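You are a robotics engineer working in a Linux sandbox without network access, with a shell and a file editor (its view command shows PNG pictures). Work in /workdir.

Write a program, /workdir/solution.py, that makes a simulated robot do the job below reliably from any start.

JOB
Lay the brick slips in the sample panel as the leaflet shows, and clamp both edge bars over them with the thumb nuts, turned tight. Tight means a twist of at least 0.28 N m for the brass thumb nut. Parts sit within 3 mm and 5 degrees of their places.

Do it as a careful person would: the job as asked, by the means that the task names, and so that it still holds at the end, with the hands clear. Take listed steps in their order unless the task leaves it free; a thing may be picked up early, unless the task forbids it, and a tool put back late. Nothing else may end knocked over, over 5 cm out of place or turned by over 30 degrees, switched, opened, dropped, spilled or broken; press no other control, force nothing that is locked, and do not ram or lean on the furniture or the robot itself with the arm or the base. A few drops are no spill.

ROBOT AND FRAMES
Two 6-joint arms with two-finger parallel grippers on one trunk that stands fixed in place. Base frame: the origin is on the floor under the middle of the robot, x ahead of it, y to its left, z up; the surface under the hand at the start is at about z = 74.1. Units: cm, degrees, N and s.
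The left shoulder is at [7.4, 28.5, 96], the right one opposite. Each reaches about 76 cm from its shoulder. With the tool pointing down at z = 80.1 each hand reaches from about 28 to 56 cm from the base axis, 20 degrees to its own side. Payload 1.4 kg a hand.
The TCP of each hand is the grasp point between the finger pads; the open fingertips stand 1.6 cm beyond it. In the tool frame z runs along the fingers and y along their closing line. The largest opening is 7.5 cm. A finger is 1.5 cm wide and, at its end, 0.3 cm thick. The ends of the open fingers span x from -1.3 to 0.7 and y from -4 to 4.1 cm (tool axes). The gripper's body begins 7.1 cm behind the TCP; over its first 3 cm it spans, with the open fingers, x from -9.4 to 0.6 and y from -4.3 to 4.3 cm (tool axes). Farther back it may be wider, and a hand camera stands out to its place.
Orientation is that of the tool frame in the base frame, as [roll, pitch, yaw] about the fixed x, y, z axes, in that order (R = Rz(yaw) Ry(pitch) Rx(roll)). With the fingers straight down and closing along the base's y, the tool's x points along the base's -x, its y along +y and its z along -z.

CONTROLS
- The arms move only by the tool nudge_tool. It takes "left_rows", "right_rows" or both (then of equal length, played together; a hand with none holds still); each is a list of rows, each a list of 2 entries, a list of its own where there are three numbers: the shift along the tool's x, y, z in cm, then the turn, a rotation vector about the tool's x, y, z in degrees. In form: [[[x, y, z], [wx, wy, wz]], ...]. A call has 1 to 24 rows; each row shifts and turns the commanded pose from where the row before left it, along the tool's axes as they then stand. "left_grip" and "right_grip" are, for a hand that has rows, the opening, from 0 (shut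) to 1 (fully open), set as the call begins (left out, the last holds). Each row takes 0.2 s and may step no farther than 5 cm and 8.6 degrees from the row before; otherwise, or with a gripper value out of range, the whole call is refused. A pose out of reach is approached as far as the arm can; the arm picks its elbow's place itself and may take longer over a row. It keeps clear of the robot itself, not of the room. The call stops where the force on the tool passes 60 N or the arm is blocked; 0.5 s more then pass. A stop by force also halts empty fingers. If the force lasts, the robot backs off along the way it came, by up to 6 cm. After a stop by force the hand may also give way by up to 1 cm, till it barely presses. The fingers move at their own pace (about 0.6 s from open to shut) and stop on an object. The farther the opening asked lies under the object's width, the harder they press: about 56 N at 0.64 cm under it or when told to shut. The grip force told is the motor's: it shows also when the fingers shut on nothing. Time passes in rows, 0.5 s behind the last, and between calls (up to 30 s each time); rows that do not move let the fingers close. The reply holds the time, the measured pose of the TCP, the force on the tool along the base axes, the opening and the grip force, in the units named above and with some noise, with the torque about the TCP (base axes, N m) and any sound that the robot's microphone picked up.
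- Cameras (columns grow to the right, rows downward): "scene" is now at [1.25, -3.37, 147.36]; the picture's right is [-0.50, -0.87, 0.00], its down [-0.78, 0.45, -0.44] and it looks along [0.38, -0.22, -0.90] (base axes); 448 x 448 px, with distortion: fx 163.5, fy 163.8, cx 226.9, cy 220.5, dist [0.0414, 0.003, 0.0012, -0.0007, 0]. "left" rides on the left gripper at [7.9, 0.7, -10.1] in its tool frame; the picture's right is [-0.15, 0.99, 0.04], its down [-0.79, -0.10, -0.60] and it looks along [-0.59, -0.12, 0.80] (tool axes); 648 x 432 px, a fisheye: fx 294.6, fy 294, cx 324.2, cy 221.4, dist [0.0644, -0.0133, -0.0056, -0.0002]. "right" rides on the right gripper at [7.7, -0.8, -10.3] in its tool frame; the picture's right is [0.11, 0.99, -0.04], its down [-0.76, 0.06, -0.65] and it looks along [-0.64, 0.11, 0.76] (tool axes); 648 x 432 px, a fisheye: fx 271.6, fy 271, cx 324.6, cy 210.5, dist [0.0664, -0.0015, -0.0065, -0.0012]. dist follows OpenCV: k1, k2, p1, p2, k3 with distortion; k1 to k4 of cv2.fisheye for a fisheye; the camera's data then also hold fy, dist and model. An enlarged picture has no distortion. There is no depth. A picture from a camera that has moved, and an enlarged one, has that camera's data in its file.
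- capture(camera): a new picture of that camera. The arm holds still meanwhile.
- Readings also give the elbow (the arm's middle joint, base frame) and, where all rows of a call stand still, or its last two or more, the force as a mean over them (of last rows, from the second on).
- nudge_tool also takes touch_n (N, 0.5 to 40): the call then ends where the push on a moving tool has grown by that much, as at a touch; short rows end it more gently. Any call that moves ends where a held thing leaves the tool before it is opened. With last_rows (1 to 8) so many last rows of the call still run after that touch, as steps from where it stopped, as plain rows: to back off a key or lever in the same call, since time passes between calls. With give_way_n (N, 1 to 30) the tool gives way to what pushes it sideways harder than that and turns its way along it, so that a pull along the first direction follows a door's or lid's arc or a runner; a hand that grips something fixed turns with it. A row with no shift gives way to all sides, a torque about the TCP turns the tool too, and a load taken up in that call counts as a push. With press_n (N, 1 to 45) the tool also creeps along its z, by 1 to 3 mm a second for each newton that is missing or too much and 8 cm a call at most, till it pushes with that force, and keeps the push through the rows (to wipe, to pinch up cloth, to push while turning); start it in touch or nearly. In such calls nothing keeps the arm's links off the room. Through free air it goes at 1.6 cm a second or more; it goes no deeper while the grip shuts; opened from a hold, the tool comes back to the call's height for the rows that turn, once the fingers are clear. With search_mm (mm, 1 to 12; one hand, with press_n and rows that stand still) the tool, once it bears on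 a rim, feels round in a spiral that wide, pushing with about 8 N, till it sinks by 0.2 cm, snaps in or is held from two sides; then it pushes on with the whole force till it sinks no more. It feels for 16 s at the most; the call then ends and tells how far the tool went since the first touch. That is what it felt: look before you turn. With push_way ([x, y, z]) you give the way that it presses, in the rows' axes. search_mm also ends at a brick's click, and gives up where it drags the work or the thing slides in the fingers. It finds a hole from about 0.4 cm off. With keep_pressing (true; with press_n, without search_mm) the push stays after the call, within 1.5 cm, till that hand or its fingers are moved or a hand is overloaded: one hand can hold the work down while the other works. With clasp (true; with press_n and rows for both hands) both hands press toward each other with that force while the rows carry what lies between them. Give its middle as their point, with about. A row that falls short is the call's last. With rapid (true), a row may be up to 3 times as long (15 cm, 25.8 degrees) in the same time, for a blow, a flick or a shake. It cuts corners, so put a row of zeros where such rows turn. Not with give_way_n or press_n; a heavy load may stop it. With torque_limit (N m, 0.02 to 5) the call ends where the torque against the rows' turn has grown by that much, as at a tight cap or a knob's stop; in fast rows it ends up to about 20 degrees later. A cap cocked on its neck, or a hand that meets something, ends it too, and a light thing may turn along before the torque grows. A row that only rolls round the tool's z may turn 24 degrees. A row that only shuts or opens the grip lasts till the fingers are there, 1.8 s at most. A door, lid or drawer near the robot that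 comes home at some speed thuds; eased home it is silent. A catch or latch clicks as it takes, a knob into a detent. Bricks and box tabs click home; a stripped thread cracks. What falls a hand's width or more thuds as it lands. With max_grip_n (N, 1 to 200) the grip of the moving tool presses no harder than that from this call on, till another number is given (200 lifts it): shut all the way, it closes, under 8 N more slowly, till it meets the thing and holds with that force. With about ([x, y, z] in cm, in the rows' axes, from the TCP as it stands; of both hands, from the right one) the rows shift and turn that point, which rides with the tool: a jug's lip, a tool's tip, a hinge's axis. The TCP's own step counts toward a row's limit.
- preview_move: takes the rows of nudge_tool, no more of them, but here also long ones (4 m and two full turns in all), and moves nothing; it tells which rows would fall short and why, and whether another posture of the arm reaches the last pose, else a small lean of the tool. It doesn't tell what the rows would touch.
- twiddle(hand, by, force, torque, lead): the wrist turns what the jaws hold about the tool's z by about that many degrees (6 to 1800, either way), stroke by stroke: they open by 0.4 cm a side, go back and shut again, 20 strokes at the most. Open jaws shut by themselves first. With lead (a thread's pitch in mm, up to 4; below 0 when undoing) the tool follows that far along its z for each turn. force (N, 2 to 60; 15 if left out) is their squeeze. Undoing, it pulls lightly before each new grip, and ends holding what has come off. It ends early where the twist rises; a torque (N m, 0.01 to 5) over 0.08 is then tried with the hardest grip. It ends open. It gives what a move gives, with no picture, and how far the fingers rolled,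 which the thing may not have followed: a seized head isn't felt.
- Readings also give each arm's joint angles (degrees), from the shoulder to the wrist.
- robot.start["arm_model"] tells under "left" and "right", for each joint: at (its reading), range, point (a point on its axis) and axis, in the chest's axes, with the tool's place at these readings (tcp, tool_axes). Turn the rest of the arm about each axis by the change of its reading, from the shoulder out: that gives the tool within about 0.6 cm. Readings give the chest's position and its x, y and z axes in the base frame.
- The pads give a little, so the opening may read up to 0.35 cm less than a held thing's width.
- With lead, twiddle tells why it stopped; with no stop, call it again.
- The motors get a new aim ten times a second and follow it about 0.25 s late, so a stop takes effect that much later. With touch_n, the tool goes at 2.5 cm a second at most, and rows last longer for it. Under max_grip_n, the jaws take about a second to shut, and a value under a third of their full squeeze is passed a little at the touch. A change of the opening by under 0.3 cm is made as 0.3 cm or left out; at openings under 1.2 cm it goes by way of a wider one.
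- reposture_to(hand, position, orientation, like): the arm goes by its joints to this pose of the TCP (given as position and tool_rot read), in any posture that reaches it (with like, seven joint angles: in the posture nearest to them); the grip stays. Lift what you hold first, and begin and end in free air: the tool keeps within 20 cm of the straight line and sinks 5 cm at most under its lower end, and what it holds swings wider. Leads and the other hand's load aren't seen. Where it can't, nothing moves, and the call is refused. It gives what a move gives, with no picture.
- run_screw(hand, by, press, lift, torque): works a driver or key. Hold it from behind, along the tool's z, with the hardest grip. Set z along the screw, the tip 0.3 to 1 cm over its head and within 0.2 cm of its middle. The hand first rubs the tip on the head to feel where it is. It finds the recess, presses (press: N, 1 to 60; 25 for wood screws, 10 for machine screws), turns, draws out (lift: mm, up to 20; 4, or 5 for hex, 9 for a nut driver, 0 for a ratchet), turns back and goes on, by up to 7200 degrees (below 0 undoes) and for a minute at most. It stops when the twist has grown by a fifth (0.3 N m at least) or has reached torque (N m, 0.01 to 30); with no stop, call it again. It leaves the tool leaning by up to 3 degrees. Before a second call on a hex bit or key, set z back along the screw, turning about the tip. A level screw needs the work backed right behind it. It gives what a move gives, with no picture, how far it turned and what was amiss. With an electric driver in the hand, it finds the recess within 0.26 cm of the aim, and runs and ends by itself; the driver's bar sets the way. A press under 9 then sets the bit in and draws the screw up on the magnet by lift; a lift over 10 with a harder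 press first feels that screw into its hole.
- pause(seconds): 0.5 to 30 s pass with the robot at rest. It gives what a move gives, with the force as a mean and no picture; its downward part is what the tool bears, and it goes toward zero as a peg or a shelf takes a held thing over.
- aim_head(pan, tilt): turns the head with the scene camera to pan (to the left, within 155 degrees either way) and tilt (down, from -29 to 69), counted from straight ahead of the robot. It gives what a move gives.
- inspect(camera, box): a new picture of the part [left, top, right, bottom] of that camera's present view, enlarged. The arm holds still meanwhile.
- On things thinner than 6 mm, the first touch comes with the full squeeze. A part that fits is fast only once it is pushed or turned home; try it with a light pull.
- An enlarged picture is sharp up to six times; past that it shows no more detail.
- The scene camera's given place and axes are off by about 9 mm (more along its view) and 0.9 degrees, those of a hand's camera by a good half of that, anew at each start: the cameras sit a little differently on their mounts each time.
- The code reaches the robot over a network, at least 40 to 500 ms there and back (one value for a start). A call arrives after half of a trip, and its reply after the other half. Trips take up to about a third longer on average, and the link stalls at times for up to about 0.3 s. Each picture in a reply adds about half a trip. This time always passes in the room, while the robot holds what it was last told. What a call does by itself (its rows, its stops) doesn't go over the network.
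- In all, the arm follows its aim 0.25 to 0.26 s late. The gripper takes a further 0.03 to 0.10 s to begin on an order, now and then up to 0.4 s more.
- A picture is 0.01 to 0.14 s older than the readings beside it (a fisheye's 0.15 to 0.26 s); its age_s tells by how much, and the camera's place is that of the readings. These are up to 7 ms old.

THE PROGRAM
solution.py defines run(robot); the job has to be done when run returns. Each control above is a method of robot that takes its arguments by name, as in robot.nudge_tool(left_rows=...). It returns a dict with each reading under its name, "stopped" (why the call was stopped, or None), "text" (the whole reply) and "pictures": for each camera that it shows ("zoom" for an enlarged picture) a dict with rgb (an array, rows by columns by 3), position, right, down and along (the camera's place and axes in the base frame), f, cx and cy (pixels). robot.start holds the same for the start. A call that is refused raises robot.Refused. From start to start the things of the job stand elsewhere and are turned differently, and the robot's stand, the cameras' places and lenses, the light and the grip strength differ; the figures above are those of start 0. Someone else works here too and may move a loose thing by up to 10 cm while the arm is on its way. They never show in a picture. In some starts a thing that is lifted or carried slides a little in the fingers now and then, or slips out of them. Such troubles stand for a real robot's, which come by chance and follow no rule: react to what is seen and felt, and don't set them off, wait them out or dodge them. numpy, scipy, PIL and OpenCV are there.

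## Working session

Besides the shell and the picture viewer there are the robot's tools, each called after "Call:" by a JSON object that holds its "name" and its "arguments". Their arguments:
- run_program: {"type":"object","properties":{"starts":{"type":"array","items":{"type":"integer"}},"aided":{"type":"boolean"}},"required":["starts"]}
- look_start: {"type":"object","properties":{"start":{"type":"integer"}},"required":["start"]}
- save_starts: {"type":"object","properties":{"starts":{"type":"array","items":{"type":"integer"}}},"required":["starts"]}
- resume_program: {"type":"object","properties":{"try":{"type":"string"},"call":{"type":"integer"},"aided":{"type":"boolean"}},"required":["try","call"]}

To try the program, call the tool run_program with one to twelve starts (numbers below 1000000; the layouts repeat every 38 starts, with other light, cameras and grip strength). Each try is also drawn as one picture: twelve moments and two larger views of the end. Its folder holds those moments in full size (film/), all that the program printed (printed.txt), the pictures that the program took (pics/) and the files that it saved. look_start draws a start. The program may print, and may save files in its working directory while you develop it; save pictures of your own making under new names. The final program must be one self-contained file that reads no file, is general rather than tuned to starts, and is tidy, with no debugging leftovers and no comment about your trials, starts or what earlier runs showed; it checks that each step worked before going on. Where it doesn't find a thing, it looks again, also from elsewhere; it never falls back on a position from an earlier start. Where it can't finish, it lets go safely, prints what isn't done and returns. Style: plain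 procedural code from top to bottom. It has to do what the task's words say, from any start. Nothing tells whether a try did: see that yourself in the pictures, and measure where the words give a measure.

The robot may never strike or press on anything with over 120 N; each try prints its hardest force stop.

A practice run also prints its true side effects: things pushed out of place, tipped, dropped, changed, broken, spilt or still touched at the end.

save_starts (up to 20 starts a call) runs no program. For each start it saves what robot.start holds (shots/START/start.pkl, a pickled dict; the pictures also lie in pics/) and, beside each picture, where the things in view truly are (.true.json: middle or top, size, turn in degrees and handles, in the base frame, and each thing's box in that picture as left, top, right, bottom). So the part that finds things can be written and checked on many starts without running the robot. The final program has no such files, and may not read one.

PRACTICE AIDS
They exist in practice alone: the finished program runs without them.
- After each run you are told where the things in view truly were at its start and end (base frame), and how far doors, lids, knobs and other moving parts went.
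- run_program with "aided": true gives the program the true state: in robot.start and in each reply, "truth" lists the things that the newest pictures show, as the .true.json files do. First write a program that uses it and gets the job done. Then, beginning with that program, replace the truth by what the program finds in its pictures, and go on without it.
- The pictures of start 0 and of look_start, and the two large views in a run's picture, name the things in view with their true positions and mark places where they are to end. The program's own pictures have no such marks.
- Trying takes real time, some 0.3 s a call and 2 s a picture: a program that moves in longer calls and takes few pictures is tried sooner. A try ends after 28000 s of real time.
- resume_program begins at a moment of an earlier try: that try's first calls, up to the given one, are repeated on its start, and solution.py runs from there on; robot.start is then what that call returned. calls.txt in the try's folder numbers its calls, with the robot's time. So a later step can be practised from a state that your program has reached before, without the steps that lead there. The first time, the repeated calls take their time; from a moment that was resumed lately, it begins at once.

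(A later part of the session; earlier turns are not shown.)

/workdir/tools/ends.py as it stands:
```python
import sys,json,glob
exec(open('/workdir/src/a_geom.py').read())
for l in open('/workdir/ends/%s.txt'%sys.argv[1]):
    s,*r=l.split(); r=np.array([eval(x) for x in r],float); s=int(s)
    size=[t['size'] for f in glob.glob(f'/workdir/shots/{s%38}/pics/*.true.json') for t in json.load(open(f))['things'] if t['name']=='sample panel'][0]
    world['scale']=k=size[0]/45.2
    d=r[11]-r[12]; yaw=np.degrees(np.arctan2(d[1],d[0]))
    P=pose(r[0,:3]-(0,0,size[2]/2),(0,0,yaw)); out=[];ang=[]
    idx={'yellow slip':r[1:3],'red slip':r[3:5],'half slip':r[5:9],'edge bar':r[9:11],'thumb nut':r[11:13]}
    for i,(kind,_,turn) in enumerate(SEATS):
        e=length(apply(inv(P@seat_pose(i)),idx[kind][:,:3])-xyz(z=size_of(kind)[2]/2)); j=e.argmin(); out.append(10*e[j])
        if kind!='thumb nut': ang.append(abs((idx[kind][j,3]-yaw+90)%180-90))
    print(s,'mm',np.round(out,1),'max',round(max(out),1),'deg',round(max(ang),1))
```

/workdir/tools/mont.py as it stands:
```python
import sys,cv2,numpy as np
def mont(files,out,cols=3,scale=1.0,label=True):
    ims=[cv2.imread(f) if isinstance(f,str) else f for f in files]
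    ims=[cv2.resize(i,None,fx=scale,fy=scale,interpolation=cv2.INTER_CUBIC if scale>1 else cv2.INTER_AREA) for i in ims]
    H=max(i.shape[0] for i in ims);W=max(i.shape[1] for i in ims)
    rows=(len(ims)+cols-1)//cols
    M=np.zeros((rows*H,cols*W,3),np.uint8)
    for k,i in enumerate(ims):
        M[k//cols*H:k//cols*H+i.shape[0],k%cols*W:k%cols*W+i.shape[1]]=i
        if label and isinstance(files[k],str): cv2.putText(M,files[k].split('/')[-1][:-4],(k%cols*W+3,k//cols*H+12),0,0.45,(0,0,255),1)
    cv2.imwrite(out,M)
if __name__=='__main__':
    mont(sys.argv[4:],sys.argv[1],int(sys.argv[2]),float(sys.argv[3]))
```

Call:
{"name": "run_program", "arguments": {"starts": [1034,1035,1036,1037,1038,1039,1040,1041,1042,1043,1044,1045]}}

```text
start 1034: the program ran to its end; ended at 1484 s after 835 calls; force stops 0; side effects: none; picture: runs/072_start1034/film.png
truly, at the start (base frame, cm): sample panel middle [45.0, -17.1, 75.9], turned -78.0 degrees; yellow brick slip middle [51.0, -57.0, 74.5], turned -10.0 degrees; yellow brick slip middle [43.1, -48.5, 74.5], turned 6.0 degrees; red brick slip middle [38.9, 9.3, 74.5], turned -160.0 degrees; red brick slip middle [32.9, 26.3, 74.5], turned -77.0 degrees; brown half slip middle [59.8, 10.7, 74.5], turned -8.0 degrees; brown half slip middle [57.2, 25.9, 74.5], turned -20.0 degrees; brown half slip middle [64.6, -48.3, 74.5], turned 122.0 degrees; brown half slip middle [70.0, -60.5, 74.5], turned 6.0 degrees; edge bar middle [28.8, -9.3, 74.3], turned 8.0 degrees; edge bar middle [32.1, -35.5, 74.3], turned 8.0 degrees; brass thumb nut middle [67.0, -29.4, 74.5], turned 4.0 degrees; brass thumb nut middle [59.6, -7.9, 74.5], turned -83.0 degrees; fence nut middle [44.5, 44.2, 74.6], turned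 -105.0 degrees; cross screwdriver middle [29.2, 51.2, 75.3], turned 113.0 degrees
truly, at the end (base frame, cm): sample panel middle [44.9, -17.0, 75.9], turned -78.0 degrees; yellow brick slip middle [42.9, -7.7, 75.6], turned 102.0 degrees; yellow brick slip middle [47.0, -26.4, 75.6], turned -78.0 degrees; red brick slip middle [38.8, -18.5, 75.6], turned -78.0 degrees; red brick slip middle [51.1, -15.7, 75.6], turned -78.0 degrees; brown half slip middle [48.0, -1.7, 75.6], turned -78.0 degrees; brown half slip middle [35.7, -4.4, 75.6], turned -78.0 degrees; brown half slip middle [41.9, -32.5, 75.6], turned 102.0 degrees; brown half slip middle [54.2, -29.8, 75.6], turned -78.0 degrees; edge bar middle [40.6, 2.4, 76.8], turned 102.0 degrees; edge bar middle [49.2, -36.6, 76.8], turned 102.0 degrees; brass thumb nut middle [49.2, -36.5, 78.0], turned -115.0 degrees; brass thumb nut middle [40.6, 2.4, 78.0], turned -18.0 degrees; cross screwdriver middle [29.2, 51.2, 75.3], turned 113.0 degrees
A step failed: the arm did not arrive.
The panel is laid and both thumb nuts are tight.

start 1035: the program ran to its end; ended at 1600 s after 811 calls; force stops 0; side effects: none; picture: runs/072_start1035/film.png
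truly, at the start (base frame, cm): sample panel middle [33.7, -26.0, 75.8], turned -95.0 degrees; yellow brick slip middle [26.9, 21.5, 74.3], turned -103.0 degrees; yellow brick slip middle [34.5, 4.3, 74.3], turned 168.0 degrees; red brick slip middle [24.3, -74.2, 74.3], turned 99.0 degrees; red brick slip middle [26.1, -56.7, 74.3], turned -12.0 degrees; brown half slip middle [52.8, 17.8, 74.3], turned 90.0 degrees; brown half slip middle [36.6, 15.5, 74.3], turned 100.0 degrees; brown half slip middle [50.3, -47.7, 74.3], turned -75.0 degrees; brown half slip middle [46.7, -64.8, 74.3], turned 120.0 degrees; edge bar middle [18.5, -14.1, 74.0], turned -5.0 degrees; edge bar middle [16.9, -38.9, 74.0], turned -4.0 degrees; brass thumb nut middle [56.4, -6.1, 74.3], turned -13.0 degrees; brass thumb nut middle [51.0, -30.5, 74.3], turned -32.0 degrees; leaflet middle [68.6, -30.5, 86.0], turned -98.0 degrees
truly, at the end (base frame, cm): sample panel middle [33.7, -26.0, 75.8], turned -95.0 degrees; yellow brick slip middle [34.7, -15.2, 75.6], turned -95.0 degrees; yellow brick slip middle [32.8, -37.0, 75.6], turned 85.0 degrees; red brick slip middle [40.9, -26.6, 75.6], turned -95.0 degrees; red brick slip middle [26.5, -25.3, 75.6], turned 85.0 degrees; brown half slip middle [42.4, -10.3, 75.6], turned 85.0 degrees; brown half slip middle [28.0, -9.1, 75.6], turned 85.0 degrees; brown half slip middle [39.5, -43.1, 75.6], turned -95.0 degrees; brown half slip middle [25.2, -41.9, 75.6], turned 85.0 degrees; edge bar middle [35.7, -3.3, 76.9], turned 85.0 degrees; edge bar middle [31.7, -48.7, 76.9], turned 85.0 degrees; brass thumb nut middle [35.6, -3.3, 78.2], turned 39.0 degrees; brass thumb nut middle [31.7, -48.7, 78.2], turned -22.0 degrees; cross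 screwdriver middle [34.7, 51.8, 75.0], turned 93.0 degrees
The panel is laid and both thumb nuts are tight.

start 1036: the program ran to its end; ended at 1414 s after 735 calls; force stops 0; side effects: none; picture: runs/072_start1036/film.png
truly, at the start (base frame, cm): sample panel middle [39.5, -21.8, 76.2], turned -97.0 degrees; yellow brick slip middle [36.7, 7.6, 74.8], turned -24.0 degrees; yellow brick slip middle [29.0, -52.8, 74.8], turned 2.0 degrees; red brick slip middle [39.1, 21.6, 74.8], turned 17.0 degrees; red brick slip middle [35.7, -64.5, 74.8], turned 150.0 degrees; brown half slip middle [64.8, -0.9, 74.8], turned 143.0 degrees; brown half slip middle [60.5, 13.5, 74.8], turned 179.0 degrees; brown half slip middle [49.3, -55.0, 74.8], turned 168.0 degrees; brown half slip middle [56.0, -63.6, 74.8], turned 63.0 degrees; edge bar middle [24.6, -11.4, 74.6], turned -2.0 degrees; edge bar middle [23.1, -35.3, 74.6], turned -9.0 degrees; brass thumb nut middle [59.7, -24.7, 74.8], turned 84.0 degrees; brass thumb nut middle [52.8, -21.5, 74.8], turned 126.0 degrees; fence nut middle [47.5, 37.7, 74.8], turned -110.0 degrees
truly, at the end (base frame, cm): sample panel middle [39.5, -21.8, 76.2], turned -97.0 degrees; yellow brick slip middle [40.7, -12.3, 75.9], turned -97.0 degrees; yellow brick slip middle [38.3, -31.4, 75.9], turned 83.0 degrees; red brick slip middle [33.3, -21.0, 75.9], turned -97.0 degrees; red brick slip middle [45.8, -22.5, 75.9], turned -97.0 degrees; brown half slip middle [47.6, -8.3, 75.9], turned 83.0 degrees; brown half slip middle [34.9, -6.6, 75.9], turned 83.0 degrees; brown half slip middle [44.0, -37.0, 75.9], turned 83.0 degrees; brown half slip middle [31.5, -35.4, 75.9], turned 83.0 degrees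; edge bar middle [37.1, -41.7, 77.1], turned -97.0 degrees; edge bar middle [41.9, -1.9, 77.1], turned -97.0 degrees; brass thumb nut middle [41.9, -1.9, 78.3], turned 3.0 degrees; brass thumb nut middle [37.1, -41.7, 78.3], turned 11.0 degrees; cross screwdriver middle [34.7, 49.8, 75.6], turned 53.0 degrees
The panel is laid and both thumb nuts are tight.

start 1037: the program ran to its end; ended at 1502 s after 799 calls; force stops 0; side effects: none; picture: runs/072_start1037/film.png
truly, at the start (base frame, cm): sample panel middle [47.9, -13.1, 75.8], turned 95.0 degrees; yellow brick slip middle [43.7, 36.0, 74.4], turned -169.0 degrees; yellow brick slip middle [51.6, -48.9, 74.4], turned -92.0 degrees; red brick slip middle [39.1, 17.7, 74.4], turned 10.0 degrees; red brick slip middle [41.3, -62.6, 74.4], turned 88.0 degrees; brown half slip middle [55.1, 17.4, 74.4], turned 80.0 degrees; brown half slip middle [76.2, 23.4, 74.4], turned -64.0 degrees; brown half slip middle [67.7, -38.8, 74.4], turned 163.0 degrees; brown half slip middle [68.9, -54.4, 74.4], turned 98.0 degrees; edge bar middle [31.5, 0.7, 74.1], turned 3.0 degrees; edge bar middle [31.6, -23.3, 74.1], turned 7.0 degrees; brass thumb nut middle [65.3, 24.3, 74.4], turned 105.0 degrees; brass thumb nut middle [62.5, -15.3, 74.4], turned -110.0 degrees; fence nut middle [47.1, 48.6, 74.4], turned -132.0 degrees
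truly, at the end (base frame, cm): sample panel middle [47.9, -13.1, 75.8], turned 95.0 degrees; yellow brick slip middle [46.9, -2.7, 75.6], turned 95.0 degrees; yellow brick slip middle [48.9, -23.4, 75.6], turned 95.0 degrees; red brick slip middle [54.7, -12.5, 75.6], turned 95.0 degrees; red brick slip middle [41.1, -13.7, 75.6], turned -85.0 degrees; brown half slip middle [39.7, 1.8, 75.6], turned -85.0 degrees; brown half slip middle [53.3, 3.0, 75.6], turned -85.0 degrees; brown half slip middle [42.5, -29.2, 75.6], turned 95.0 degrees; brown half slip middle [56.1, -28.0, 75.6], turned 95.0 degrees; edge bar middle [45.9, 8.4, 76.9], turned 95.0 degrees; edge bar middle [49.9, -34.5, 76.9], turned -85.0 degrees; brass thumb nut middle [45.8, 8.4, 78.1], turned -168.0 degrees; brass thumb nut middle [49.9, -34.6, 78.1], turned 164.0 degrees; cross screwdriver middle [31.8, 53.8, 75.1], turned 45.0 degrees
A step failed: the red slip is not seen in its place.
The panel is laid and both thumb nuts are tight.

start 1038: the program ran to its end; ended at 1485 s after 795 calls; force stops 0; side effects: none; picture: runs/072_start1038/film.png
truly, at the start (base frame, cm): sample panel middle [45.6, -23.0, 77.1], turned -91.0 degrees; yellow brick slip middle [39.8, 6.3, 75.5], turned -1.0 degrees; yellow brick slip middle [35.8, -52.0, 75.5], turned -3.0 degrees; red brick slip middle [41.0, 24.9, 75.5], turned -3.0 degrees; red brick slip middle [34.4, -64.0, 75.5], turned 23.0 degrees; brown half slip middle [63.9, 8.4, 75.5], turned -12.0 degrees; brown half slip middle [38.9, 15.1, 75.5], turned -16.0 degrees; brown half slip middle [57.2, -51.5, 75.5], turned 179.0 degrees; brown half slip middle [61.1, -65.5, 75.5], turned 151.0 degrees; edge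 bar middle [31.0, -10.1, 75.2], turned -1.0 degrees; edge bar middle [29.9, -34.6, 75.2], turned -1.0 degrees; brass thumb nut middle [66.8, 1.1, 75.5], turned 102.0 degrees; brass thumb nut middle [60.6, -9.5, 75.5], turned -25.0 degrees
truly, at the end (base frame, cm): sample panel middle [45.6, -23.0, 77.1], turned -91.0 degrees; yellow brick slip middle [45.9, -12.1, 76.8], turned 89.0 degrees; yellow brick slip middle [45.3, -34.1, 76.8], turned -91.0 degrees; red brick slip middle [52.8, -23.2, 76.8], turned 88.0 degrees; red brick slip middle [38.4, -22.9, 76.8], turned 89.0 degrees; brown half slip middle [53.3, -6.8, 76.8], turned -91.0 degrees; brown half slip middle [38.9, -6.4, 76.8], turned -91.0 degrees; brown half slip middle [38.0, -39.2, 76.8], turned 89.0 degrees; brown half slip middle [52.4, -39.7, 76.8], turned 89.0 degrees; edge bar middle [46.2, -0.2, 78.1], turned 89.0 degrees; edge bar middle [45.1, -45.9, 78.1], turned 89.0 degrees; brass thumb nut middle [46.2, -0.2, 79.5], turned 46.0 degrees; brass thumb nut middle [45.1, -45.8, 79.5], turned 159.0 degrees; cross screwdriver middle [36.3, 57.4, 76.2], turned 86.0 degrees
The panel is laid and both thumb nuts are tight.

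start 1039: the program ran to its end; ended at 1382 s after 754 calls; force stops 0; side effects: none; picture: runs/072_start1039/film.png
truly, at the start (base frame, cm): sample panel middle [37.0, -15.6, 76.0], turned -89.0 degrees; yellow brick slip middle [30.4, -57.3, 74.5], turned -167.0 degrees; yellow brick slip middle [22.0, -29.7, 74.5], turned -89.0 degrees; red brick slip middle [33.2, 15.2, 74.5], turned -178.0 degrees; red brick slip middle [30.9, 23.3, 74.5], turned 179.0 degrees; brown half slip middle [33.6, 33.8, 74.5], turned -66.0 degrees; brown half slip middle [51.4, 30.1, 74.5], turned 95.0 degrees; brown half slip middle [60.7, -40.9, 74.5], turned 7.0 degrees; brown half slip middle [48.5, -56.7, 74.5], turned 157.0 degrees; edge bar middle [21.8, -5.0, 74.2], turned 1.0 degrees; edge bar middle [31.9, -45.1, 74.2], turned 88.0 degrees; brass thumb nut middle [50.0, 11.8, 74.5], turned 2.0 degrees; brass thumb nut middle [57.3, -48.1, 74.5], turned -123.0 degrees; leaflet middle [67.3, -10.7, 86.8], turned -80.0 degrees
truly, at the end (base frame, cm): sample panel middle [37.0, -15.6, 76.0], turned -89.0 degrees; yellow brick slip middle [37.2, -26.1, 75.7], turned -89.0 degrees; yellow brick slip middle [36.8, -5.0, 75.7], turned 91.0 degrees; red brick slip middle [30.1, -15.6, 75.7], turned 91.0 degrees; red brick slip middle [44.0, -15.5, 75.7], turned -89.0 degrees; brown half slip middle [29.8, 0.0, 75.7], turned -89.0 degrees; brown half slip middle [43.5, 0.3, 75.7], turned 91.0 degrees; brown half slip middle [44.2, -31.2, 75.7], turned -89.0 degrees; brown half slip middle [30.4, -31.6, 75.7], turned 91.0 degrees; edge bar middle [36.5, 6.3, 77.0], turned 91.0 degrees; edge bar middle [37.5, -37.5, 77.0], turned 91.0 degrees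; brass thumb nut middle [36.5, 6.3, 78.3], turned 71.0 degrees; brass thumb nut middle [37.5, -37.4, 78.3], turned 119.0 degrees; cross screwdriver middle [23.1, 63.2, 75.3], turned 57.0 degrees; fence nut middle [37.6, 52.9, 74.4], turned -135.0 degrees
The panel is laid and both thumb nuts are tight.

start 1040: the program ran to its end; ended at 1270 s after 704 calls; force stops 0; side effects: none; picture: runs/072_start1040/film.png
truly, at the start (base frame, cm): sample panel middle [42.3, -9.8, 75.6], turned -82.0 degrees; yellow brick slip middle [35.8, 39.4, 74.2], turned -157.0 degrees; yellow brick slip middle [34.4, -42.2, 74.2], turned -1.0 degrees; red brick slip middle [41.4, 22.3, 74.2], turned -15.0 degrees; red brick slip middle [32.6, -60.5, 74.2], turned -78.0 degrees; brown half slip middle [56.7, 21.8, 74.2], turned 90.0 degrees; brown half slip middle [55.7, 37.4, 74.2], turned 94.0 degrees; brown half slip middle [58.4, -44.4, 74.2], turned -19.0 degrees; brown half slip middle [45.3, -53.3, 74.2], turned 123.0 degrees; edge bar middle [25.1, 2.0, 74.0], turned -2.0 degrees; edge bar middle [26.8, -20.3, 74.0], turned 3.0 degrees; brass thumb nut middle [47.6, 36.0, 74.2], turned 89.0 degrees; brass thumb nut middle [58.2, -31.7, 74.2], turned 163.0 degrees
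truly, at the end (base frame, cm): sample panel middle [42.2, -9.7, 75.6], turned -82.0 degrees; yellow brick slip middle [40.8, -0.1, 75.4], turned 98.0 degrees; yellow brick slip middle [43.6, -19.5, 75.4], turned 98.0 degrees; red brick slip middle [48.6, -8.9, 75.4], turned -82.0 degrees; red brick slip middle [35.8, -10.7, 75.4], turned 98.0 degrees; brown half slip middle [46.5, 5.7, 75.4], turned -82.0 degrees; brown half slip middle [33.8, 3.8, 75.4], turned 98.0 degrees; brown half slip middle [50.6, -23.4, 75.4], turned -82.0 degrees; brown half slip middle [37.9, -25.1, 75.4], turned -82.0 degrees; edge bar middle [39.3, 10.4, 76.6], turned 98.0 degrees; edge bar middle [45.2, -29.8, 76.6], turned -82.0 degrees; brass thumb nut middle [39.3, 10.4, 77.8], turned 86.0 degrees; brass thumb nut middle [45.1, -29.8, 77.8], turned -5.0 degrees; cross screwdriver middle [34.0, 68.9, 75.0], turned 27.0 degrees
The panel is laid and both thumb nuts are tight.

start 1041: the program ran to its end; ended at 1516 s after 764 calls; force stops 0; side effects: none; picture: runs/072_start1041/film.png
truly, at the start (base frame, cm): sample panel middle [45.7, -20.6, 75.5], turned 102.0 degrees; yellow brick slip middle [41.0, 8.5, 74.1], turned 11.0 degrees; yellow brick slip middle [43.7, 18.2, 74.1], turned 16.0 degrees; red brick slip middle [39.2, -60.9, 74.1], turned -30.0 degrees; red brick slip middle [44.0, -48.5, 74.1], turned 9.0 degrees; brown half slip middle [53.9, 29.7, 74.1], turned 168.0 degrees; brown half slip middle [32.5, 27.6, 74.1], turned -85.0 degrees; brown half slip middle [72.0, -42.2, 74.1], turned -92.0 degrees; brown half slip middle [62.7, -53.7, 74.1], turned 177.0 degrees; edge bar middle [28.4, -9.9, 73.8], turned 11.0 degrees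; edge bar middle [30.5, -32.7, 73.8], turned -2.0 degrees; brass thumb nut middle [63.9, 11.0, 74.1], turned 0.0 degrees; brass thumb nut middle [60.6, -43.9, 74.1], turned -98.0 degrees; fence nut middle [41.8, 42.5, 74.1], turned -56.0 degrees; cross screwdriver middle [24.3, 51.9, 74.9], turned 77.0 degrees; fence nut middle [43.7, 50.2, 74.1], turned -108.0 degrees
truly, at the end (base frame, cm): sample panel middle [45.7, -20.6, 75.5], turned 102.0 degrees; yellow brick slip middle [47.8, -30.2, 75.2], turned -78.0 degrees; yellow brick slip middle [43.7, -10.9, 75.2], turned -78.0 degrees; red brick slip middle [39.4, -21.9, 75.2], turned 102.0 degrees; red brick slip middle [52.1, -19.3, 75.2], turned -78.0 degrees; brown half slip middle [49.0, -4.8, 75.2], turned 102.0 degrees; brown half slip middle [36.3, -7.5, 75.2], turned -78.0 degrees; brown half slip middle [55.2, -33.9, 75.2], turned -78.0 degrees; brown half slip middle [42.5, -36.6, 75.2], turned 102.0 degrees; edge bar middle [41.4, -0.5, 76.5], turned 102.0 degrees; edge bar middle [50.0, -40.8, 76.5], turned 102.0 degrees; brass thumb nut middle [41.4, -0.5, 77.7], turned -34.0 degrees; brass thumb nut middle [50.0, -40.8, 77.7], turned 77.0 degrees; cross screwdriver middle [24.3, 51.9, 74.9], turned 77.0 degrees
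The panel is laid and both thumb nuts are tight.

start 1042: the program ran to its end; ended at 1344 s after 742 calls; force stops 0; side effects: none; picture: runs/072_start1042/film.png
truly, at the start (base frame, cm): sample panel middle [36.3, -10.1, 76.2], turned -87.0 degrees; yellow brick slip middle [37.0, 17.5, 74.7], turned -176.0 degrees; yellow brick slip middle [25.7, 34.1, 74.7], turned -124.0 degrees; red brick slip middle [26.6, -46.2, 74.7], turned 89.0 degrees; red brick slip middle [58.8, -49.1, 74.7], turned -175.0 degrees; brown half slip middle [54.0, 21.7, 74.7], turned -114.0 degrees; brown half slip middle [43.9, 36.9, 74.7], turned 52.0 degrees; brown half slip middle [47.6, -37.2, 74.7], turned -173.0 degrees; brown half slip middle [62.9, -29.9, 74.7], turned 84.0 degrees; edge bar middle [19.3, 5.0, 74.5], turned 8.0 degrees; edge bar middle [21.2, -20.2, 74.5], turned 4.0 degrees; brass thumb nut middle [62.9, 32.1, 74.7], turned -5.0 degrees; brass thumb nut middle [40.0, -47.8, 74.7], turned 41.0 degrees; leaflet middle [69.3, 1.2, 86.5], turned -90.0 degrees
truly, at the end (base frame, cm): sample panel middle [36.2, -10.1, 76.2], turned -87.0 degrees; yellow brick slip middle [35.7, 0.3, 75.9], turned 93.0 degrees; yellow brick slip middle [36.7, -20.5, 75.9], turned -87.0 degrees; red brick slip middle [29.5, -10.4, 75.9], turned -87.0 degrees; red brick slip middle [43.0, -9.8, 75.9], turned -87.0 degrees; brown half slip middle [28.6, 4.9, 75.9], turned -87.0 degrees; brown half slip middle [42.1, 5.8, 75.9], turned -87.0 degrees; brown half slip middle [30.2, -25.9, 75.9], turned -87.0 degrees; brown half slip middle [43.7, -25.1, 75.9], turned -87.0 degrees; edge bar middle [35.1, 11.3, 77.2], turned 93.0 degrees; edge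 bar middle [37.3, -31.5, 77.2], turned 93.0 degrees; brass thumb nut middle [35.2, 11.3, 78.5], turned -52.0 degrees; brass thumb nut middle [37.3, -31.5, 78.5], turned 32.0 degrees; cross screwdriver middle [28.3, 61.8, 75.5], turned 87.0 degrees; fence nut middle [34.9, 58.3, 74.7], turned -46.0 degrees; fence nut middle [36.0, 51.9, 74.7], turned -59.0 degrees
The panel is laid and both thumb nuts are tight.

start 1043: the program ran to its end; ended at 1416 s after 780 calls; force stops 0; side effects: none; picture: runs/072_start1043/film.png
truly, at the start (base frame, cm): sample panel middle [38.8, -12.5, 76.1], turned -84.0 degrees; yellow brick slip middle [19.5, 22.6, 74.6], turned 92.0 degrees; yellow brick slip middle [32.8, -44.6, 74.6], turned 3.0 degrees; red brick slip middle [32.7, 26.3, 74.6], turned 105.0 degrees; red brick slip middle [37.8, -54.5, 74.6], turned 9.0 degrees; brown half slip middle [57.2, 19.0, 74.6], turned 96.0 degrees; brown half slip middle [48.2, 30.9, 74.6], turned 152.0 degrees; brown half slip middle [59.4, -39.7, 74.6], turned 108.0 degrees; brown half slip middle [63.9, -52.6, 74.6], turned 173.0 degrees; edge bar middle [20.4, -6.0, 74.3], turned 8.0 degrees; edge bar middle [24.8, -28.5, 74.3], turned 3.0 degrees; brass thumb nut middle [54.2, -0.6, 74.6], turned 93.0 degrees; brass thumb nut middle [62.1, -28.8, 74.6], turned 109.0 degrees
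truly, at the end (base frame, cm): sample panel middle [38.8, -12.5, 76.1], turned -84.0 degrees; yellow brick slip middle [37.7, -1.8, 75.8], turned -84.0 degrees; yellow brick slip middle [39.9, -23.1, 75.8], turned 96.0 degrees; red brick slip middle [45.8, -11.8, 75.8], turned 96.0 degrees; red brick slip middle [31.8, -13.3, 75.8], turned 96.0 degrees; brown half slip middle [30.1, 2.7, 75.8], turned -84.0 degrees; brown half slip middle [44.1, 4.1, 75.8], turned 96.0 degrees; brown half slip middle [33.5, -29.1, 75.8], turned 97.0 degrees; brown half slip middle [47.4, -27.7, 75.8], turned 96.0 degrees; edge bar middle [36.4, 9.6, 77.1], turned 96.0 degrees; edge bar middle [41.1, -34.5, 77.1], turned 96.0 degrees; brass thumb nut middle [36.5, 9.5, 78.4], turned -76.0 degrees; brass thumb nut middle [41.1, -34.5, 78.4], turned 166.0 degrees; cross screwdriver middle [21.9, 58.8, 75.5], turned 124.0 degrees; fence nut middle [35.4, 55.3, 74.5], turned -84.0 degrees; fence nut middle [35.3, 49.5, 74.5], turned -94.0 degrees
A step failed: the thumb nut is not where it was.
The panel is laid and both thumb nuts are tight.

start 1044: the program ran to its end; ended at 1482 s after 729 calls; force stops 0; side effects: none; picture: runs/072_start1044/film.png
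truly, at the start (base frame, cm): sample panel middle [41.4, -18.4, 76.8], turned -93.0 degrees; yellow brick slip middle [41.3, 18.5, 75.2], turned 9.0 degrees; yellow brick slip middle [30.6, -52.7, 75.2], turned 7.0 degrees; red brick slip middle [38.8, 31.8, 75.2], turned 158.0 degrees; red brick slip middle [43.4, -61.3, 75.2], turned 173.0 degrees; brown half slip middle [44.9, 10.0, 75.2], turned 172.0 degrees; brown half slip middle [57.0, 29.4, 75.2], turned -16.0 degrees; brown half slip middle [55.0, -49.6, 75.2], turned 18.0 degrees; brown half slip middle [64.3, -57.8, 75.2], turned 171.0 degrees; edge bar middle [25.4, 2.2, 74.9], turned 0.0 degrees; edge bar middle [25.1, -23.7, 74.9], turned -6.0 degrees; brass thumb nut middle [55.8, -21.9, 75.2], turned 169.0 degrees; brass thumb nut middle [57.0, -7.4, 75.2], turned -145.0 degrees; fence nut middle [47.2, 44.6, 75.2], turned -94.0 degrees; fence nut middle [47.4, 51.1, 75.2], turned -84.0 degrees; handle knob middle [60.7, 49.2, 77.1], turned -54.0 degrees
truly, at the end (base frame, cm): sample panel middle [41.4, -18.4, 76.8], turned -93.0 degrees; yellow brick slip middle [41.9, -7.5, 76.5], turned -93.0 degrees; yellow brick slip middle [40.9, -29.2, 76.5], turned 87.0 degrees; red brick slip middle [34.3, -18.1, 76.5], turned 87.0 degrees; red brick slip middle [48.5, -18.6, 76.5], turned -93.0 degrees; brown half slip middle [49.2, -2.6, 76.5], turned 87.0 degrees; brown half slip middle [35.1, -1.9, 76.5], turned -93.0 degrees; brown half slip middle [47.6, -34.8, 76.5], turned -93.0 degrees; brown half slip middle [33.4, -34.3, 76.5], turned 87.0 degrees; edge bar middle [40.2, -40.8, 77.8], turned -93.0 degrees; edge bar middle [42.5, 4.0, 77.8], turned 87.0 degrees; brass thumb nut middle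 [40.2, -40.8, 79.1], turned 137.0 degrees; brass thumb nut middle [42.5, 4.1, 79.1], turned -123.0 degrees; cross screwdriver middle [34.0, 63.1, 75.9], turned 117.0 degrees
The panel is laid and both thumb nuts are tight.

start 1045: the program ran to its end; ended at 1424 s after 725 calls; force stops 0; side effects: none; picture: runs/072_start1045/film.png
truly, at the start (base frame, cm): sample panel middle [42.9, -19.6, 76.1], turned -85.0 degrees; yellow brick slip middle [34.1, 24.0, 74.7], turned 146.0 degrees; yellow brick slip middle [42.2, -51.6, 74.7], turned 6.0 degrees; red brick slip middle [46.3, 10.5, 74.7], turned 171.0 degrees; red brick slip middle [29.2, -32.7, 74.7], turned -85.0 degrees; brown half slip middle [63.0, 12.4, 74.7], turned -156.0 degrees; brown half slip middle [52.9, 20.3, 74.7], turned 15.0 degrees; brown half slip middle [53.0, -65.0, 74.7], turned -2.0 degrees; brown half slip middle [61.4, -51.4, 74.7], turned 41.0 degrees; edge bar middle [28.0, -10.8, 74.5], turned 1.0 degrees; edge bar middle [45.2, -57.8, 74.5], turned 93.0 degrees; brass thumb nut middle [61.3, -22.8, 74.7], turned -118.0 degrees; brass thumb nut middle [64.0, -17.0, 74.7], turned 111.0 degrees; fence nut middle [44.7, 43.0, 74.7], turned -105.0 degrees
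truly, at the end (base frame, cm): sample panel middle [42.8, -19.6, 76.1], turned -85.0 degrees; yellow brick slip middle [42.0, -10.1, 75.8], turned 95.0 degrees; yellow brick slip middle [43.7, -29.2, 75.8], turned -85.0 degrees; red brick slip middle [49.1, -19.0, 75.8], turned -85.0 degrees; red brick slip middle [36.5, -20.1, 75.8], turned 95.0 degrees; brown half slip middle [47.9, -4.6, 75.8], turned 95.0 degrees; brown half slip middle [35.1, -5.7, 75.8], turned -85.0 degrees; brown half slip middle [37.7, -34.6, 75.8], turned -85.0 degrees; brown half slip middle [50.4, -33.4, 75.8], turned -85.0 degrees; edge bar middle [41.1, 0.4, 77.0], turned 95.0 degrees; edge bar middle [44.6, -39.6, 77.0], turned 95.0 degrees; brass thumb nut middle [44.6, -39.6, 78.2], turned 163.0 degrees; brass thumb nut middle [41.0, 0.4, 78.2], turned -141.0 degrees; cross screwdriver middle [25.5, 56.5, 75.4], turned 65.0 degrees
The panel is laid and both thumb nuts are tight.
```

```bash
cd /workdir && md5sum solution.py ends/final_v4.py && cat > ends/072.txt <<'E'
1034 44.9,-17.0,75.9,-78 42.9,-7.7,75.6,102 47.0,-26.4,75.6,-78 38.8,-18.5,75.6,-78 51.1,-15.7,75.6,-78 48.0,-1.7,75.6,-78 35.7,-4.4,75.6,-78 41.9,-32.5,75.6,102 54.2,-29.8,75.6,-78 40.6,2.4,76.8,102 49.2,-36.6,76.8,102 49.2,-36.5,78.0,-115 40.6,2.4,78.0,-18
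1035 33.7,-26.0,75.8,-95 34.7,-15.2,75.6,-95 32.8,-37.0,75.6,85 40.9,-26.6,75.6,-95 26.5,-25.3,75.6,85 42.4,-10.3,75.6,85 28.0,-9.1,75.6,85 39.5,-43.1,75.6,-95 25.2,-41.9,75.6,85 35.7,-3.3,76.9,85 31.7,-48.7,76.9,85 35.6,-3.3,78.2,39 31.7,-48.7,78.2,-22
1036 39.5,-21.8,76.2,-97 40.7,-12.3,75.9,-97 38.3,-31.4,75.9,83 33.3,-21.0,75.9,-97 45.8,-22.5,75.9,-97 47.6,-8.3,75.9,83 34.9,-6.6,75.9,83 44.0,-37.0,75.9,83 31.5,-35.4,75.9,83 37.1,-41.7,77.1,-97 41.9,-1.9,77.1,-97 41.9,-1.9,78.3,3 37.1,-41.7,78.3,11
1037 47.9,-13.1,75.8,95 46.9,-2.7,75.6,95 48.9,-23.4,75.6,95 54.7,-12.5,75.6,95 41.1,-13.7,75.6,-85 39.7,1.8,75.6,-85 53.3,3.0,75.6,-85 42.5,-29.2,75.6,95 56.1,-28.0,75.6,95 45.9,8.4,76.9,95 49.9,-34.5,76.9,-85 45.8,8.4,78.1,-168 49.9,-34.6,78.1,164
1038 45.6,-23.0,77.1,-91 45.9,-12.1,76.8,89 45.3,-34.1,76.8,-91 52.8,-23.2,76.8,88 38.4,-22.9,76.8,89 53.3,-6.8,76.8,-91 38.9,-6.4,76.8,-91 38.0,-39.2,76.8,89 52.4,-39.7,76.8,89 46.2,-0.2,78.1,89 45.1,-45.9,78.1,89 46.2,-0.2,79.5,46 45.1,-45.8,79.5,159
1039 37.0,-15.6,76.0,-89 37.2,-26.1,75.7,-89 36.8,-5.0,75.7,91 30.1,-15.6,75.7,91 44.0,-15.5,75.7,-89 29.8,0.0,75.7,-89 43.5,0.3,75.7,91 44.2,-31.2,75.7,-89 30.4,-31.6,75.7,91 36.5,6.3,77.0,91 37.5,-37.5,77.0,91 36.5,6.3,78.3,71 37.5,-37.4,78.3,119
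1040 42.2,-9.7,75.6,-82 40.8,-0.1,75.4,98 43.6,-19.5,75.4,98 48.6,-8.9,75.4,-82 35.8,-10.7,75.4,98 46.5,5.7,75.4,-82 33.8,3.8,75.4,98 50.6,-23.4,75.4,-82 37.9,-25.1,75.4,-82 39.3,10.4,76.6,98 45.2,-29.8,76.6,-82 39.3,10.4,77.8,86 45.1,-29.8,77.8,-5
1041 45.7,-20.6,75.5,102 47.8,-30.2,75.2,-78 43.7,-10.9,75.2,-78 39.4,-21.9,75.2,102 52.1,-19.3,75.2,-78 49.0,-4.8,75.2,102 36.3,-7.5,75.2,-78 55.2,-33.9,75.2,-78 42.5,-36.6,75.2,102 41.4,-0.5,76.5,102 50.0,-40.8,76.5,102 41.4,-0.5,77.7,-34 50.0,-40.8,77.7,77
1042 36.2,-10.1,76.2,-87 35.7,0.3,75.9,93 36.7,-20.5,75.9,-87 29.5,-10.4,75.9,-87 43.0,-9.8,75.9,-87 28.6,4.9,75.9,-87 42.1,5.8,75.9,-87 30.2,-25.9,75.9,-87 43.7,-25.1,75.9,-87 35.1,11.3,77.2,93 37.3,-31.5,77.2,93 35.2,11.3,78.5,-52 37.3,-31.5,78.5,32
1043 38.8,-12.5,76.1,-84 37.7,-1.8,75.8,-84 39.9,-23.1,75.8,96 45.8,-11.8,75.8,96 31.8,-13.3,75.8,96 30.1,2.7,75.8,-84 44.1,4.1,75.8,96 33.5,-29.1,75.8,97 47.4,-27.7,75.8,96 36.4,9.6,77.1,96 41.1,-34.5,77.1,96 36.5,9.5,78.4,-76 41.1,-34.5,78.4,166
1044 41.4,-18.4,76.8,-93 41.9,-7.5,76.5,-93 40.9,-29.2,76.5,87 34.3,-18.1,76.5,87 48.5,-18.6,76.5,-93 49.2,-2.6,76.5,87 35.1,-1.9,76.5,-93 47.6,-34.8,76.5,-93 33.4,-34.3,76.5,87 40.2,-40.8,77.8,-93 42.5,4.0,77.8,87 40.2,-40.8,79.1,137 42.5,4.1,79.1,-123
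1045 42.8,-19.6,76.1,-85 42.0,-10.1,75.8,95 43.7,-29.2,75.8,-85 49.1,-19.0,75.8,-85 36.5,-20.1,75.8,95 47.9,-4.6,75.8,95 35.1,-5.7,75.8,-85 37.7,-34.6,75.8,-85 50.4,-33.4,75.8,-85 41.1,0.4,77.0,95 44.6,-39.6,77.0,95 44.6,-39.6,78.2,163 41.0,0.4,78.2,-141
E
python3 tools/ends.py 072; cat tools/seq.sh; ls runs/072_start1034 | head; head -c 700 runs/072_start1034/calls.txt; echo; grep -c . runs/072_start1034/calls.txt; grep -il "left the tool" runs/072_*/calls.txt; ls runs/072_start1034/pics | wc -l
```

```text
721c12427233dd0850a24c6b579c5822  solution.py
721c12427233dd0850a24c6b579c5822  ends/final_v4.py
1034 mm [1.  0.5 1.5 0.8 1.  1.2 1.  1.2 0.7 1.4 0.9 0.7] max 1.5 deg 0.5
1035 mm [1.8 2.1 1.6 1.8 1.9 2.2 2.1 2.1 1.3 1.3 0.9 0.9] max 2.2 deg 0.1
1036 mm [0.8 1.  0.8 1.1 1.2 0.5 1.4 1.2 0.7 0.7 0.9 0.9] max 1.4 deg 0.1
1037 mm [1.7 1.8 1.7 1.7 1.9 2.  2.  1.9 2.2 2.  1.3 1.4] max 2.2 deg 0.4
1038 mm [1.3 1.1 0.6 0.9 0.8 1.2 1.5 1.4 0.8 0.6 0.9 0.9] max 1.5 deg 0.6
1039 mm [0.6 1.  1.2 1.6 0.8 1.  0.7 0.8 0.7 0.7 0.8 0.8] max 1.6 deg 0.3
1040 mm [1.8 1.5 1.8 1.6 1.7 1.4 1.4 1.6 1.6 1.3 1.3 1.3] max 1.8 deg 0.2
1041 mm [1.1 0.9 0.9 1.  1.4 1.4 1.1 1.1 1.5 1.4 1.4 1.3] max 1.5 deg 0.0
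1042 mm [1.  1.  0.6 0.8 1.2 0.4 1.6 1.4 0.8 0.8 1.1 1.1] max 1.6 deg 0.2
1043 mm [0.7 1.3 0.8 1.1 0.8 0.7 0.7 1.1 0.7 1.4 0.6 0.6] max 1.4 deg 1.0
1044 mm [1.5 1.  1.1 1.9 1.1 1.5 1.4 1.9 0.9 0.9 0.9 0.7] max 1.9 deg 0.1
1045 mm [1.4 0.6 0.9 0.6 1.  0.9 0.9 0.8 1.2 0.6 0.8 0.8] max 1.4 deg 0.1
#!/bin/bash
ls /workdir/runs/$1/pics | grep png | sort -n | sed 's/.png//; s/_left/l/; s/_right/r/' | awk -v a=${2:-0} -v b=${3:-9999} '$1+0>=a && $1+0<=b {if($0~/zoom/){if(!z)printf "\n";z=1}else{z=0;printf "%s ",$0}}'; echo
calls.txt
film
film.png
pics
printed.txt
solution.py
1 5.5 s nudge_tool
2 9.4 s nudge_tool
3 14.0 s nudge_tool
4 15.2 s aim_head
5 15.2 s inspect
6 15.3 s inspect
7 15.4 s inspect
8 15.5 s inspect
9 22.7 s inspect
10 22.8 s inspect
11 22.9 s inspect
12 23.0 s inspect
13 33.1 s nudge_tool
14 37.9 s nudge_tool
15 37.9 s capture
16 38.1 s capture
17 41.1 s nudge_tool
18 41.2 s capture
19 44.0 s nudge_tool
20 44.1 s capture
21 49.5 s nudge_tool
22 50.9 s nudge_tool
23 51.0 s capture
24 54.4 s nudge_tool
25 54.5 s capture
26 59.9 s nudge_tool
27 60.0 s capture
28 64.9 s nudge_tool
29 64.9 s capture
30 70.4 s nudge_tool
31 75.0 s nudge_tool
32 82.7 s nudge_tool
33 85.2 s nudge_tool
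34 85.3 s capture
35 85.4 s capture
36 88.5 s nudge_tool
37 88.5 s c
835
408
```

```bash
cd /workdir && for r in 1034 1037 1043; do echo "== $r"; tools/seq.sh 072_start$r 2>&1 | tr '\n' ' ' | cut -c1-1800; echo; done
```

```text
== 1034
000l 000r 000_scene  019l 020l 023l 025l 029l 031l 034l 036l 043r 044r 047r 049r 052r 054r 057r 059r 062r 069l 071l  088r 090r 097r 100r 102r 105r 110r 123r  133r 135r 139r 143r 146r 149r 154r 167r  177r 179r 183r 187r 191r 195r 200r 212r  222l 225l 229l 231l 242r 244r 250r 252r 256r 261r 267r 270r 275r 287r  297l 299l 303l 305l 309l 312l 317l 329l  339l 341l 345l 347l 350l 355l 367l  377r 379r 386r 388r 392r 397r 409r  418r 426r 428r 430r 434r 436r 440r 446r 451r 456r 461r 472r  482r 484r 488r 490r 494r 497r 500r 506r 513r 516r  526l 528l 535l 537l 541l 546l 553l 556l  566r 568r 573r  585r 591l 593l 598l 601l 609l 611l 615l 617l 623l 625l 631l 634l 637l 642l  751r 753r 757r 759r 765r 767r 771r 774r 777r 780r   

== 1037
000l 000r 000_scene  021l 022l 025l 028l 030l 033l 035l 038l 041l 048r 049r 052r 054r 057r 059r 062r 064r 067r 074l 076l  093l 095l 100l 102l 105l 111l 113l 118l 131l  142r 144r 150r 154r 159r 164r 169r 174r 184r 186r 190r 195r 207r  216r 218r 224r 228r 231r 234r 239r 251r  262r 264r 268r 272r 276r 281r 285r 289r 294r 306r  319r 329r  339l 341l 345l 348l 352l 358l 369l  379r 381r 388r 390r 395r 398r 403r 414r  424r 431r 434r 436r 441r 443r 446r 451r 455r 460r 472r  481l 489l 492l 499l 501l 503l 508l 510l 513l 518l 523l 527l 532l 544l  553l 555l 559l 561l 564l 569l 576l 579l  588r 590r 594r 597r 600r 607r 610r  619l 621l 628l 631l 637l 639l 643l 645l 648l 653l 663l  748r 750r 757r 759r 765r 767r 771r 774r 777r 780r   

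== 1043
000l 000r 000_scene  020l 021l 023l 026l 029l 031l 034l 036l 039l 046r 047r 050r 052r 055r 057r 060r 062r 065r 072l 074l  090r 092r 096r 099r 102r 105r 111r 113r 118r 122r 128r 140r  151l 159l 161l 163l 167l 171l 174l 177l 179l 184l 197l  206r 208r 212r 215r 220r 222r 227r 239r  249l 251l 255l 257l 260l 266l 277l  287l 289l 297l 299l 301l 306l 309l 314l 316l 322l 327l 330l 335l 347l  357l 359l 363l 366l 369l 374l 386l  396r 398r 404r 406r 409r 411r 414r 419r 431r  440r 443r 448r 450r 453r 458r 460r 465r 477r  486r 488r 492r 495r 498r 503r 510r 513r  524r 531r 537l 539l 544l 546l 551l 558l 561l  571l 573l 575l  586l 588l 595l 598l 604l 606l 612l 614l 618l 621l  716r 718r 723r 725r 731r 733r 738r 741r 744r 748r   
```

```bash
cd /workdir && md5sum solution.py ends/final_v4.py && ls runs | tail -14 && for s in 1034 1037 1043; do echo == $s; cat runs/072_start$s/printed.txt; done; ls runs/072_start1034/pics | tail -90 | tr '\n' ' '
```

```text
721c12427233dd0850a24c6b579c5822  solution.py
721c12427233dd0850a24c6b579c5822  ends/final_v4.py
071_start583
071_start60
072_start1034
072_start1035
072_start1036
072_start1037
072_start1038
072_start1039
072_start1040
072_start1041
072_start1042
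072_start1043
072_start1044
072_start1045
== 1034
A step failed: the arm did not arrive.
The panel is laid and both thumb nuts are tight.
== 1037
A step failed: the red slip is not seen in its place.
The panel is laid and both thumb nuts are tight.
== 1043
A step failed: the thumb nut is not where it was.
The panel is laid and both thumb nuts are tight.
556_left.json 556_left.png 559_zoom.json 559_zoom.png 560_zoom.json 560_zoom.png 561_zoom.json 561_zoom.png 562_zoom.json 562_zoom.png 566_right.json 566_right.png 568_right.json 568_right.png 573_right.json 573_right.png 579_zoom.json 579_zoom.png 580_zoom.json 580_zoom.png 581_zoom.json 581_zoom.png 582_zoom.json 582_zoom.png 585_right.json 585_right.png 591_left.json 591_left.png 593_left.json 593_left.png 598_left.json 598_left.png 601_left.json 601_left.png 609_left.json 609_left.png 611_left.json 611_left.png 615_left.json 615_left.png 617_left.json 617_left.png 623_left.json 623_left.png 625_left.json 625_left.png 631_left.json 631_left.png 634_left.json 634_left.png 637_left.json 637_left.png 642_left.json 642_left.png 744_zoom.json 744_zoom.png 745_zoom.json 745_zoom.png 746_zoom.json 746_zoom.png 747_zoom.json 747_zoom.png 751_right.json 751_right.png 753_right.json 753_right.png 757_right.json 757_right.png 759_right.json 759_right.png 765_right.json 765_right.png 767_right.json 767_right.png 771_right.json 771_right.png 774_right.json 774_right.png 777_right.json 777_right.png 780_right.json 780_right.png 890_zoom.json 890_zoom.png 891_zoom.json 891_zoom.png 892_zoom.json 892_zoom.png 893_zoom.json 893_zoom.png 
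```

```bash
cd /workdir && sed -n 560,600p runs/072_start1034/calls.txt | cut -c1-260
```

```text
560 923.3 s nudge_tool
561 923.3 s capture
562 925.0 s nudge_tool
563 927.0 s nudge_tool
564 928.6 s nudge_tool
565 928.6 s capture
566 933.5 s nudge_tool
567 933.5 s capture
568 935.0 s nudge_tool
569 936.3 s nudge_tool
570 937.9 s nudge_tool
571 939.6 s nudge_tool
572 945.2 s nudge_tool
573 945.2 s capture
574 947.2 s nudge_tool
575 947.3 s capture
576 948.3 s nudge_tool
577 949.8 s nudge_tool
578 950.8 s nudge_tool
579 952.8 s nudge_tool
580 954.3 s nudge_tool
581 954.4 s capture
582 960.0 s nudge_tool
583 962.9 s nudge_tool
584 963.0 s capture
585 964.1 s nudge_tool
586 965.5 s nudge_tool
587 965.6 s capture
588 966.7 s nudge_tool
589 967.7 s nudge_tool
590 968.6 s nudge_tool
591 969.6 s nudge_tool
592 969.6 s capture
593 970.8 s nudge_tool
594 971.7 s nudge_tool
595 972.7 s nudge_tool
596 973.7 s nudge_tool
597 977.0 s nudge_tool
598 979.2 s nudge_tool
599 980.6 s nudge_tool
600 982.6 s nudge_tool
```

```bash
cd /workdir && P=runs/072_start1034/pics && python3 tools/mont.py /tmp/m1034.png 3 1 $P/566_right.png $P/568_right.png $P/573_right.png $P/585_right.png $P/591_left.png $P/598_left.png; P=runs/072_start1037/pics; ls $P | grep png | awk -F_ '$1>270 && $1<345' | tr '\n' ' '; echo; P=runs/072_start1043/pics; ls $P | grep png | awk -F_ '$1>555 && $1<605' | tr '\n' ' '; echo; sed -n 520,562p runs/072_start1034/calls.txt | tr '\n' ';'
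```

```text
272_right.png 276_right.png 281_right.png 285_right.png 289_right.png 294_right.png 306_right.png 312_zoom.png 313_zoom.png 314_zoom.png 315_zoom.png 319_right.png 329_right.png 332_zoom.png 333_zoom.png 334_zoom.png 335_zoom.png 339_left.png 341_left.png 
558_left.png 561_left.png 564_zoom.png 565_zoom.png 566_zoom.png 567_zoom.png 571_left.png 573_left.png 575_left.png 580_zoom.png 581_zoom.png 582_zoom.png 583_zoom.png 586_left.png 588_left.png 595_left.png 598_left.png 604_left.png 
520 833.0 s capture;521 834.1 s nudge_tool;522 836.0 s nudge_tool;523 838.0 s nudge_tool;524 839.6 s nudge_tool;525 839.6 s capture;526 841.4 s nudge_tool;527 842.4 s nudge_tool;528 843.4 s nudge_tool;529 848.8 s nudge_tool;530 852.6 s nudge_tool;531 852.6 s inspect;532 852.7 s inspect;533 852.8 s inspect;534 852.9 s inspect;535 863.2 s nudge_tool;536 867.3 s nudge_tool;537 867.3 s capture;538 874.5 s nudge_tool;539 878.4 s nudge_tool;540 883.9 s nudge_tool;541 888.4 s nudge_tool;542 888.5 s capture;543 891.7 s nudge_tool;544 891.8 s capture;545 893.4 s nudge_tool;546 894.4 s nudge_tool;547 896.4 s nudge_tool;548 897.9 s nudge_tool;549 898.0 s capture;550 903.5 s nudge_tool;551 904.6 s nudge_tool;552 904.7 s capture;553 906.1 s nudge_tool;554 907.5 s nudge_tool;555 909.1 s nudge_tool;556 910.9 s nudge_tool;557 918.8 s nudge_tool;558 921.2 s nudge_tool;559 921.2 s capture;560 923.3 s nudge_tool;561 923.3 s capture;562 925.0 s nudge_tool;
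```

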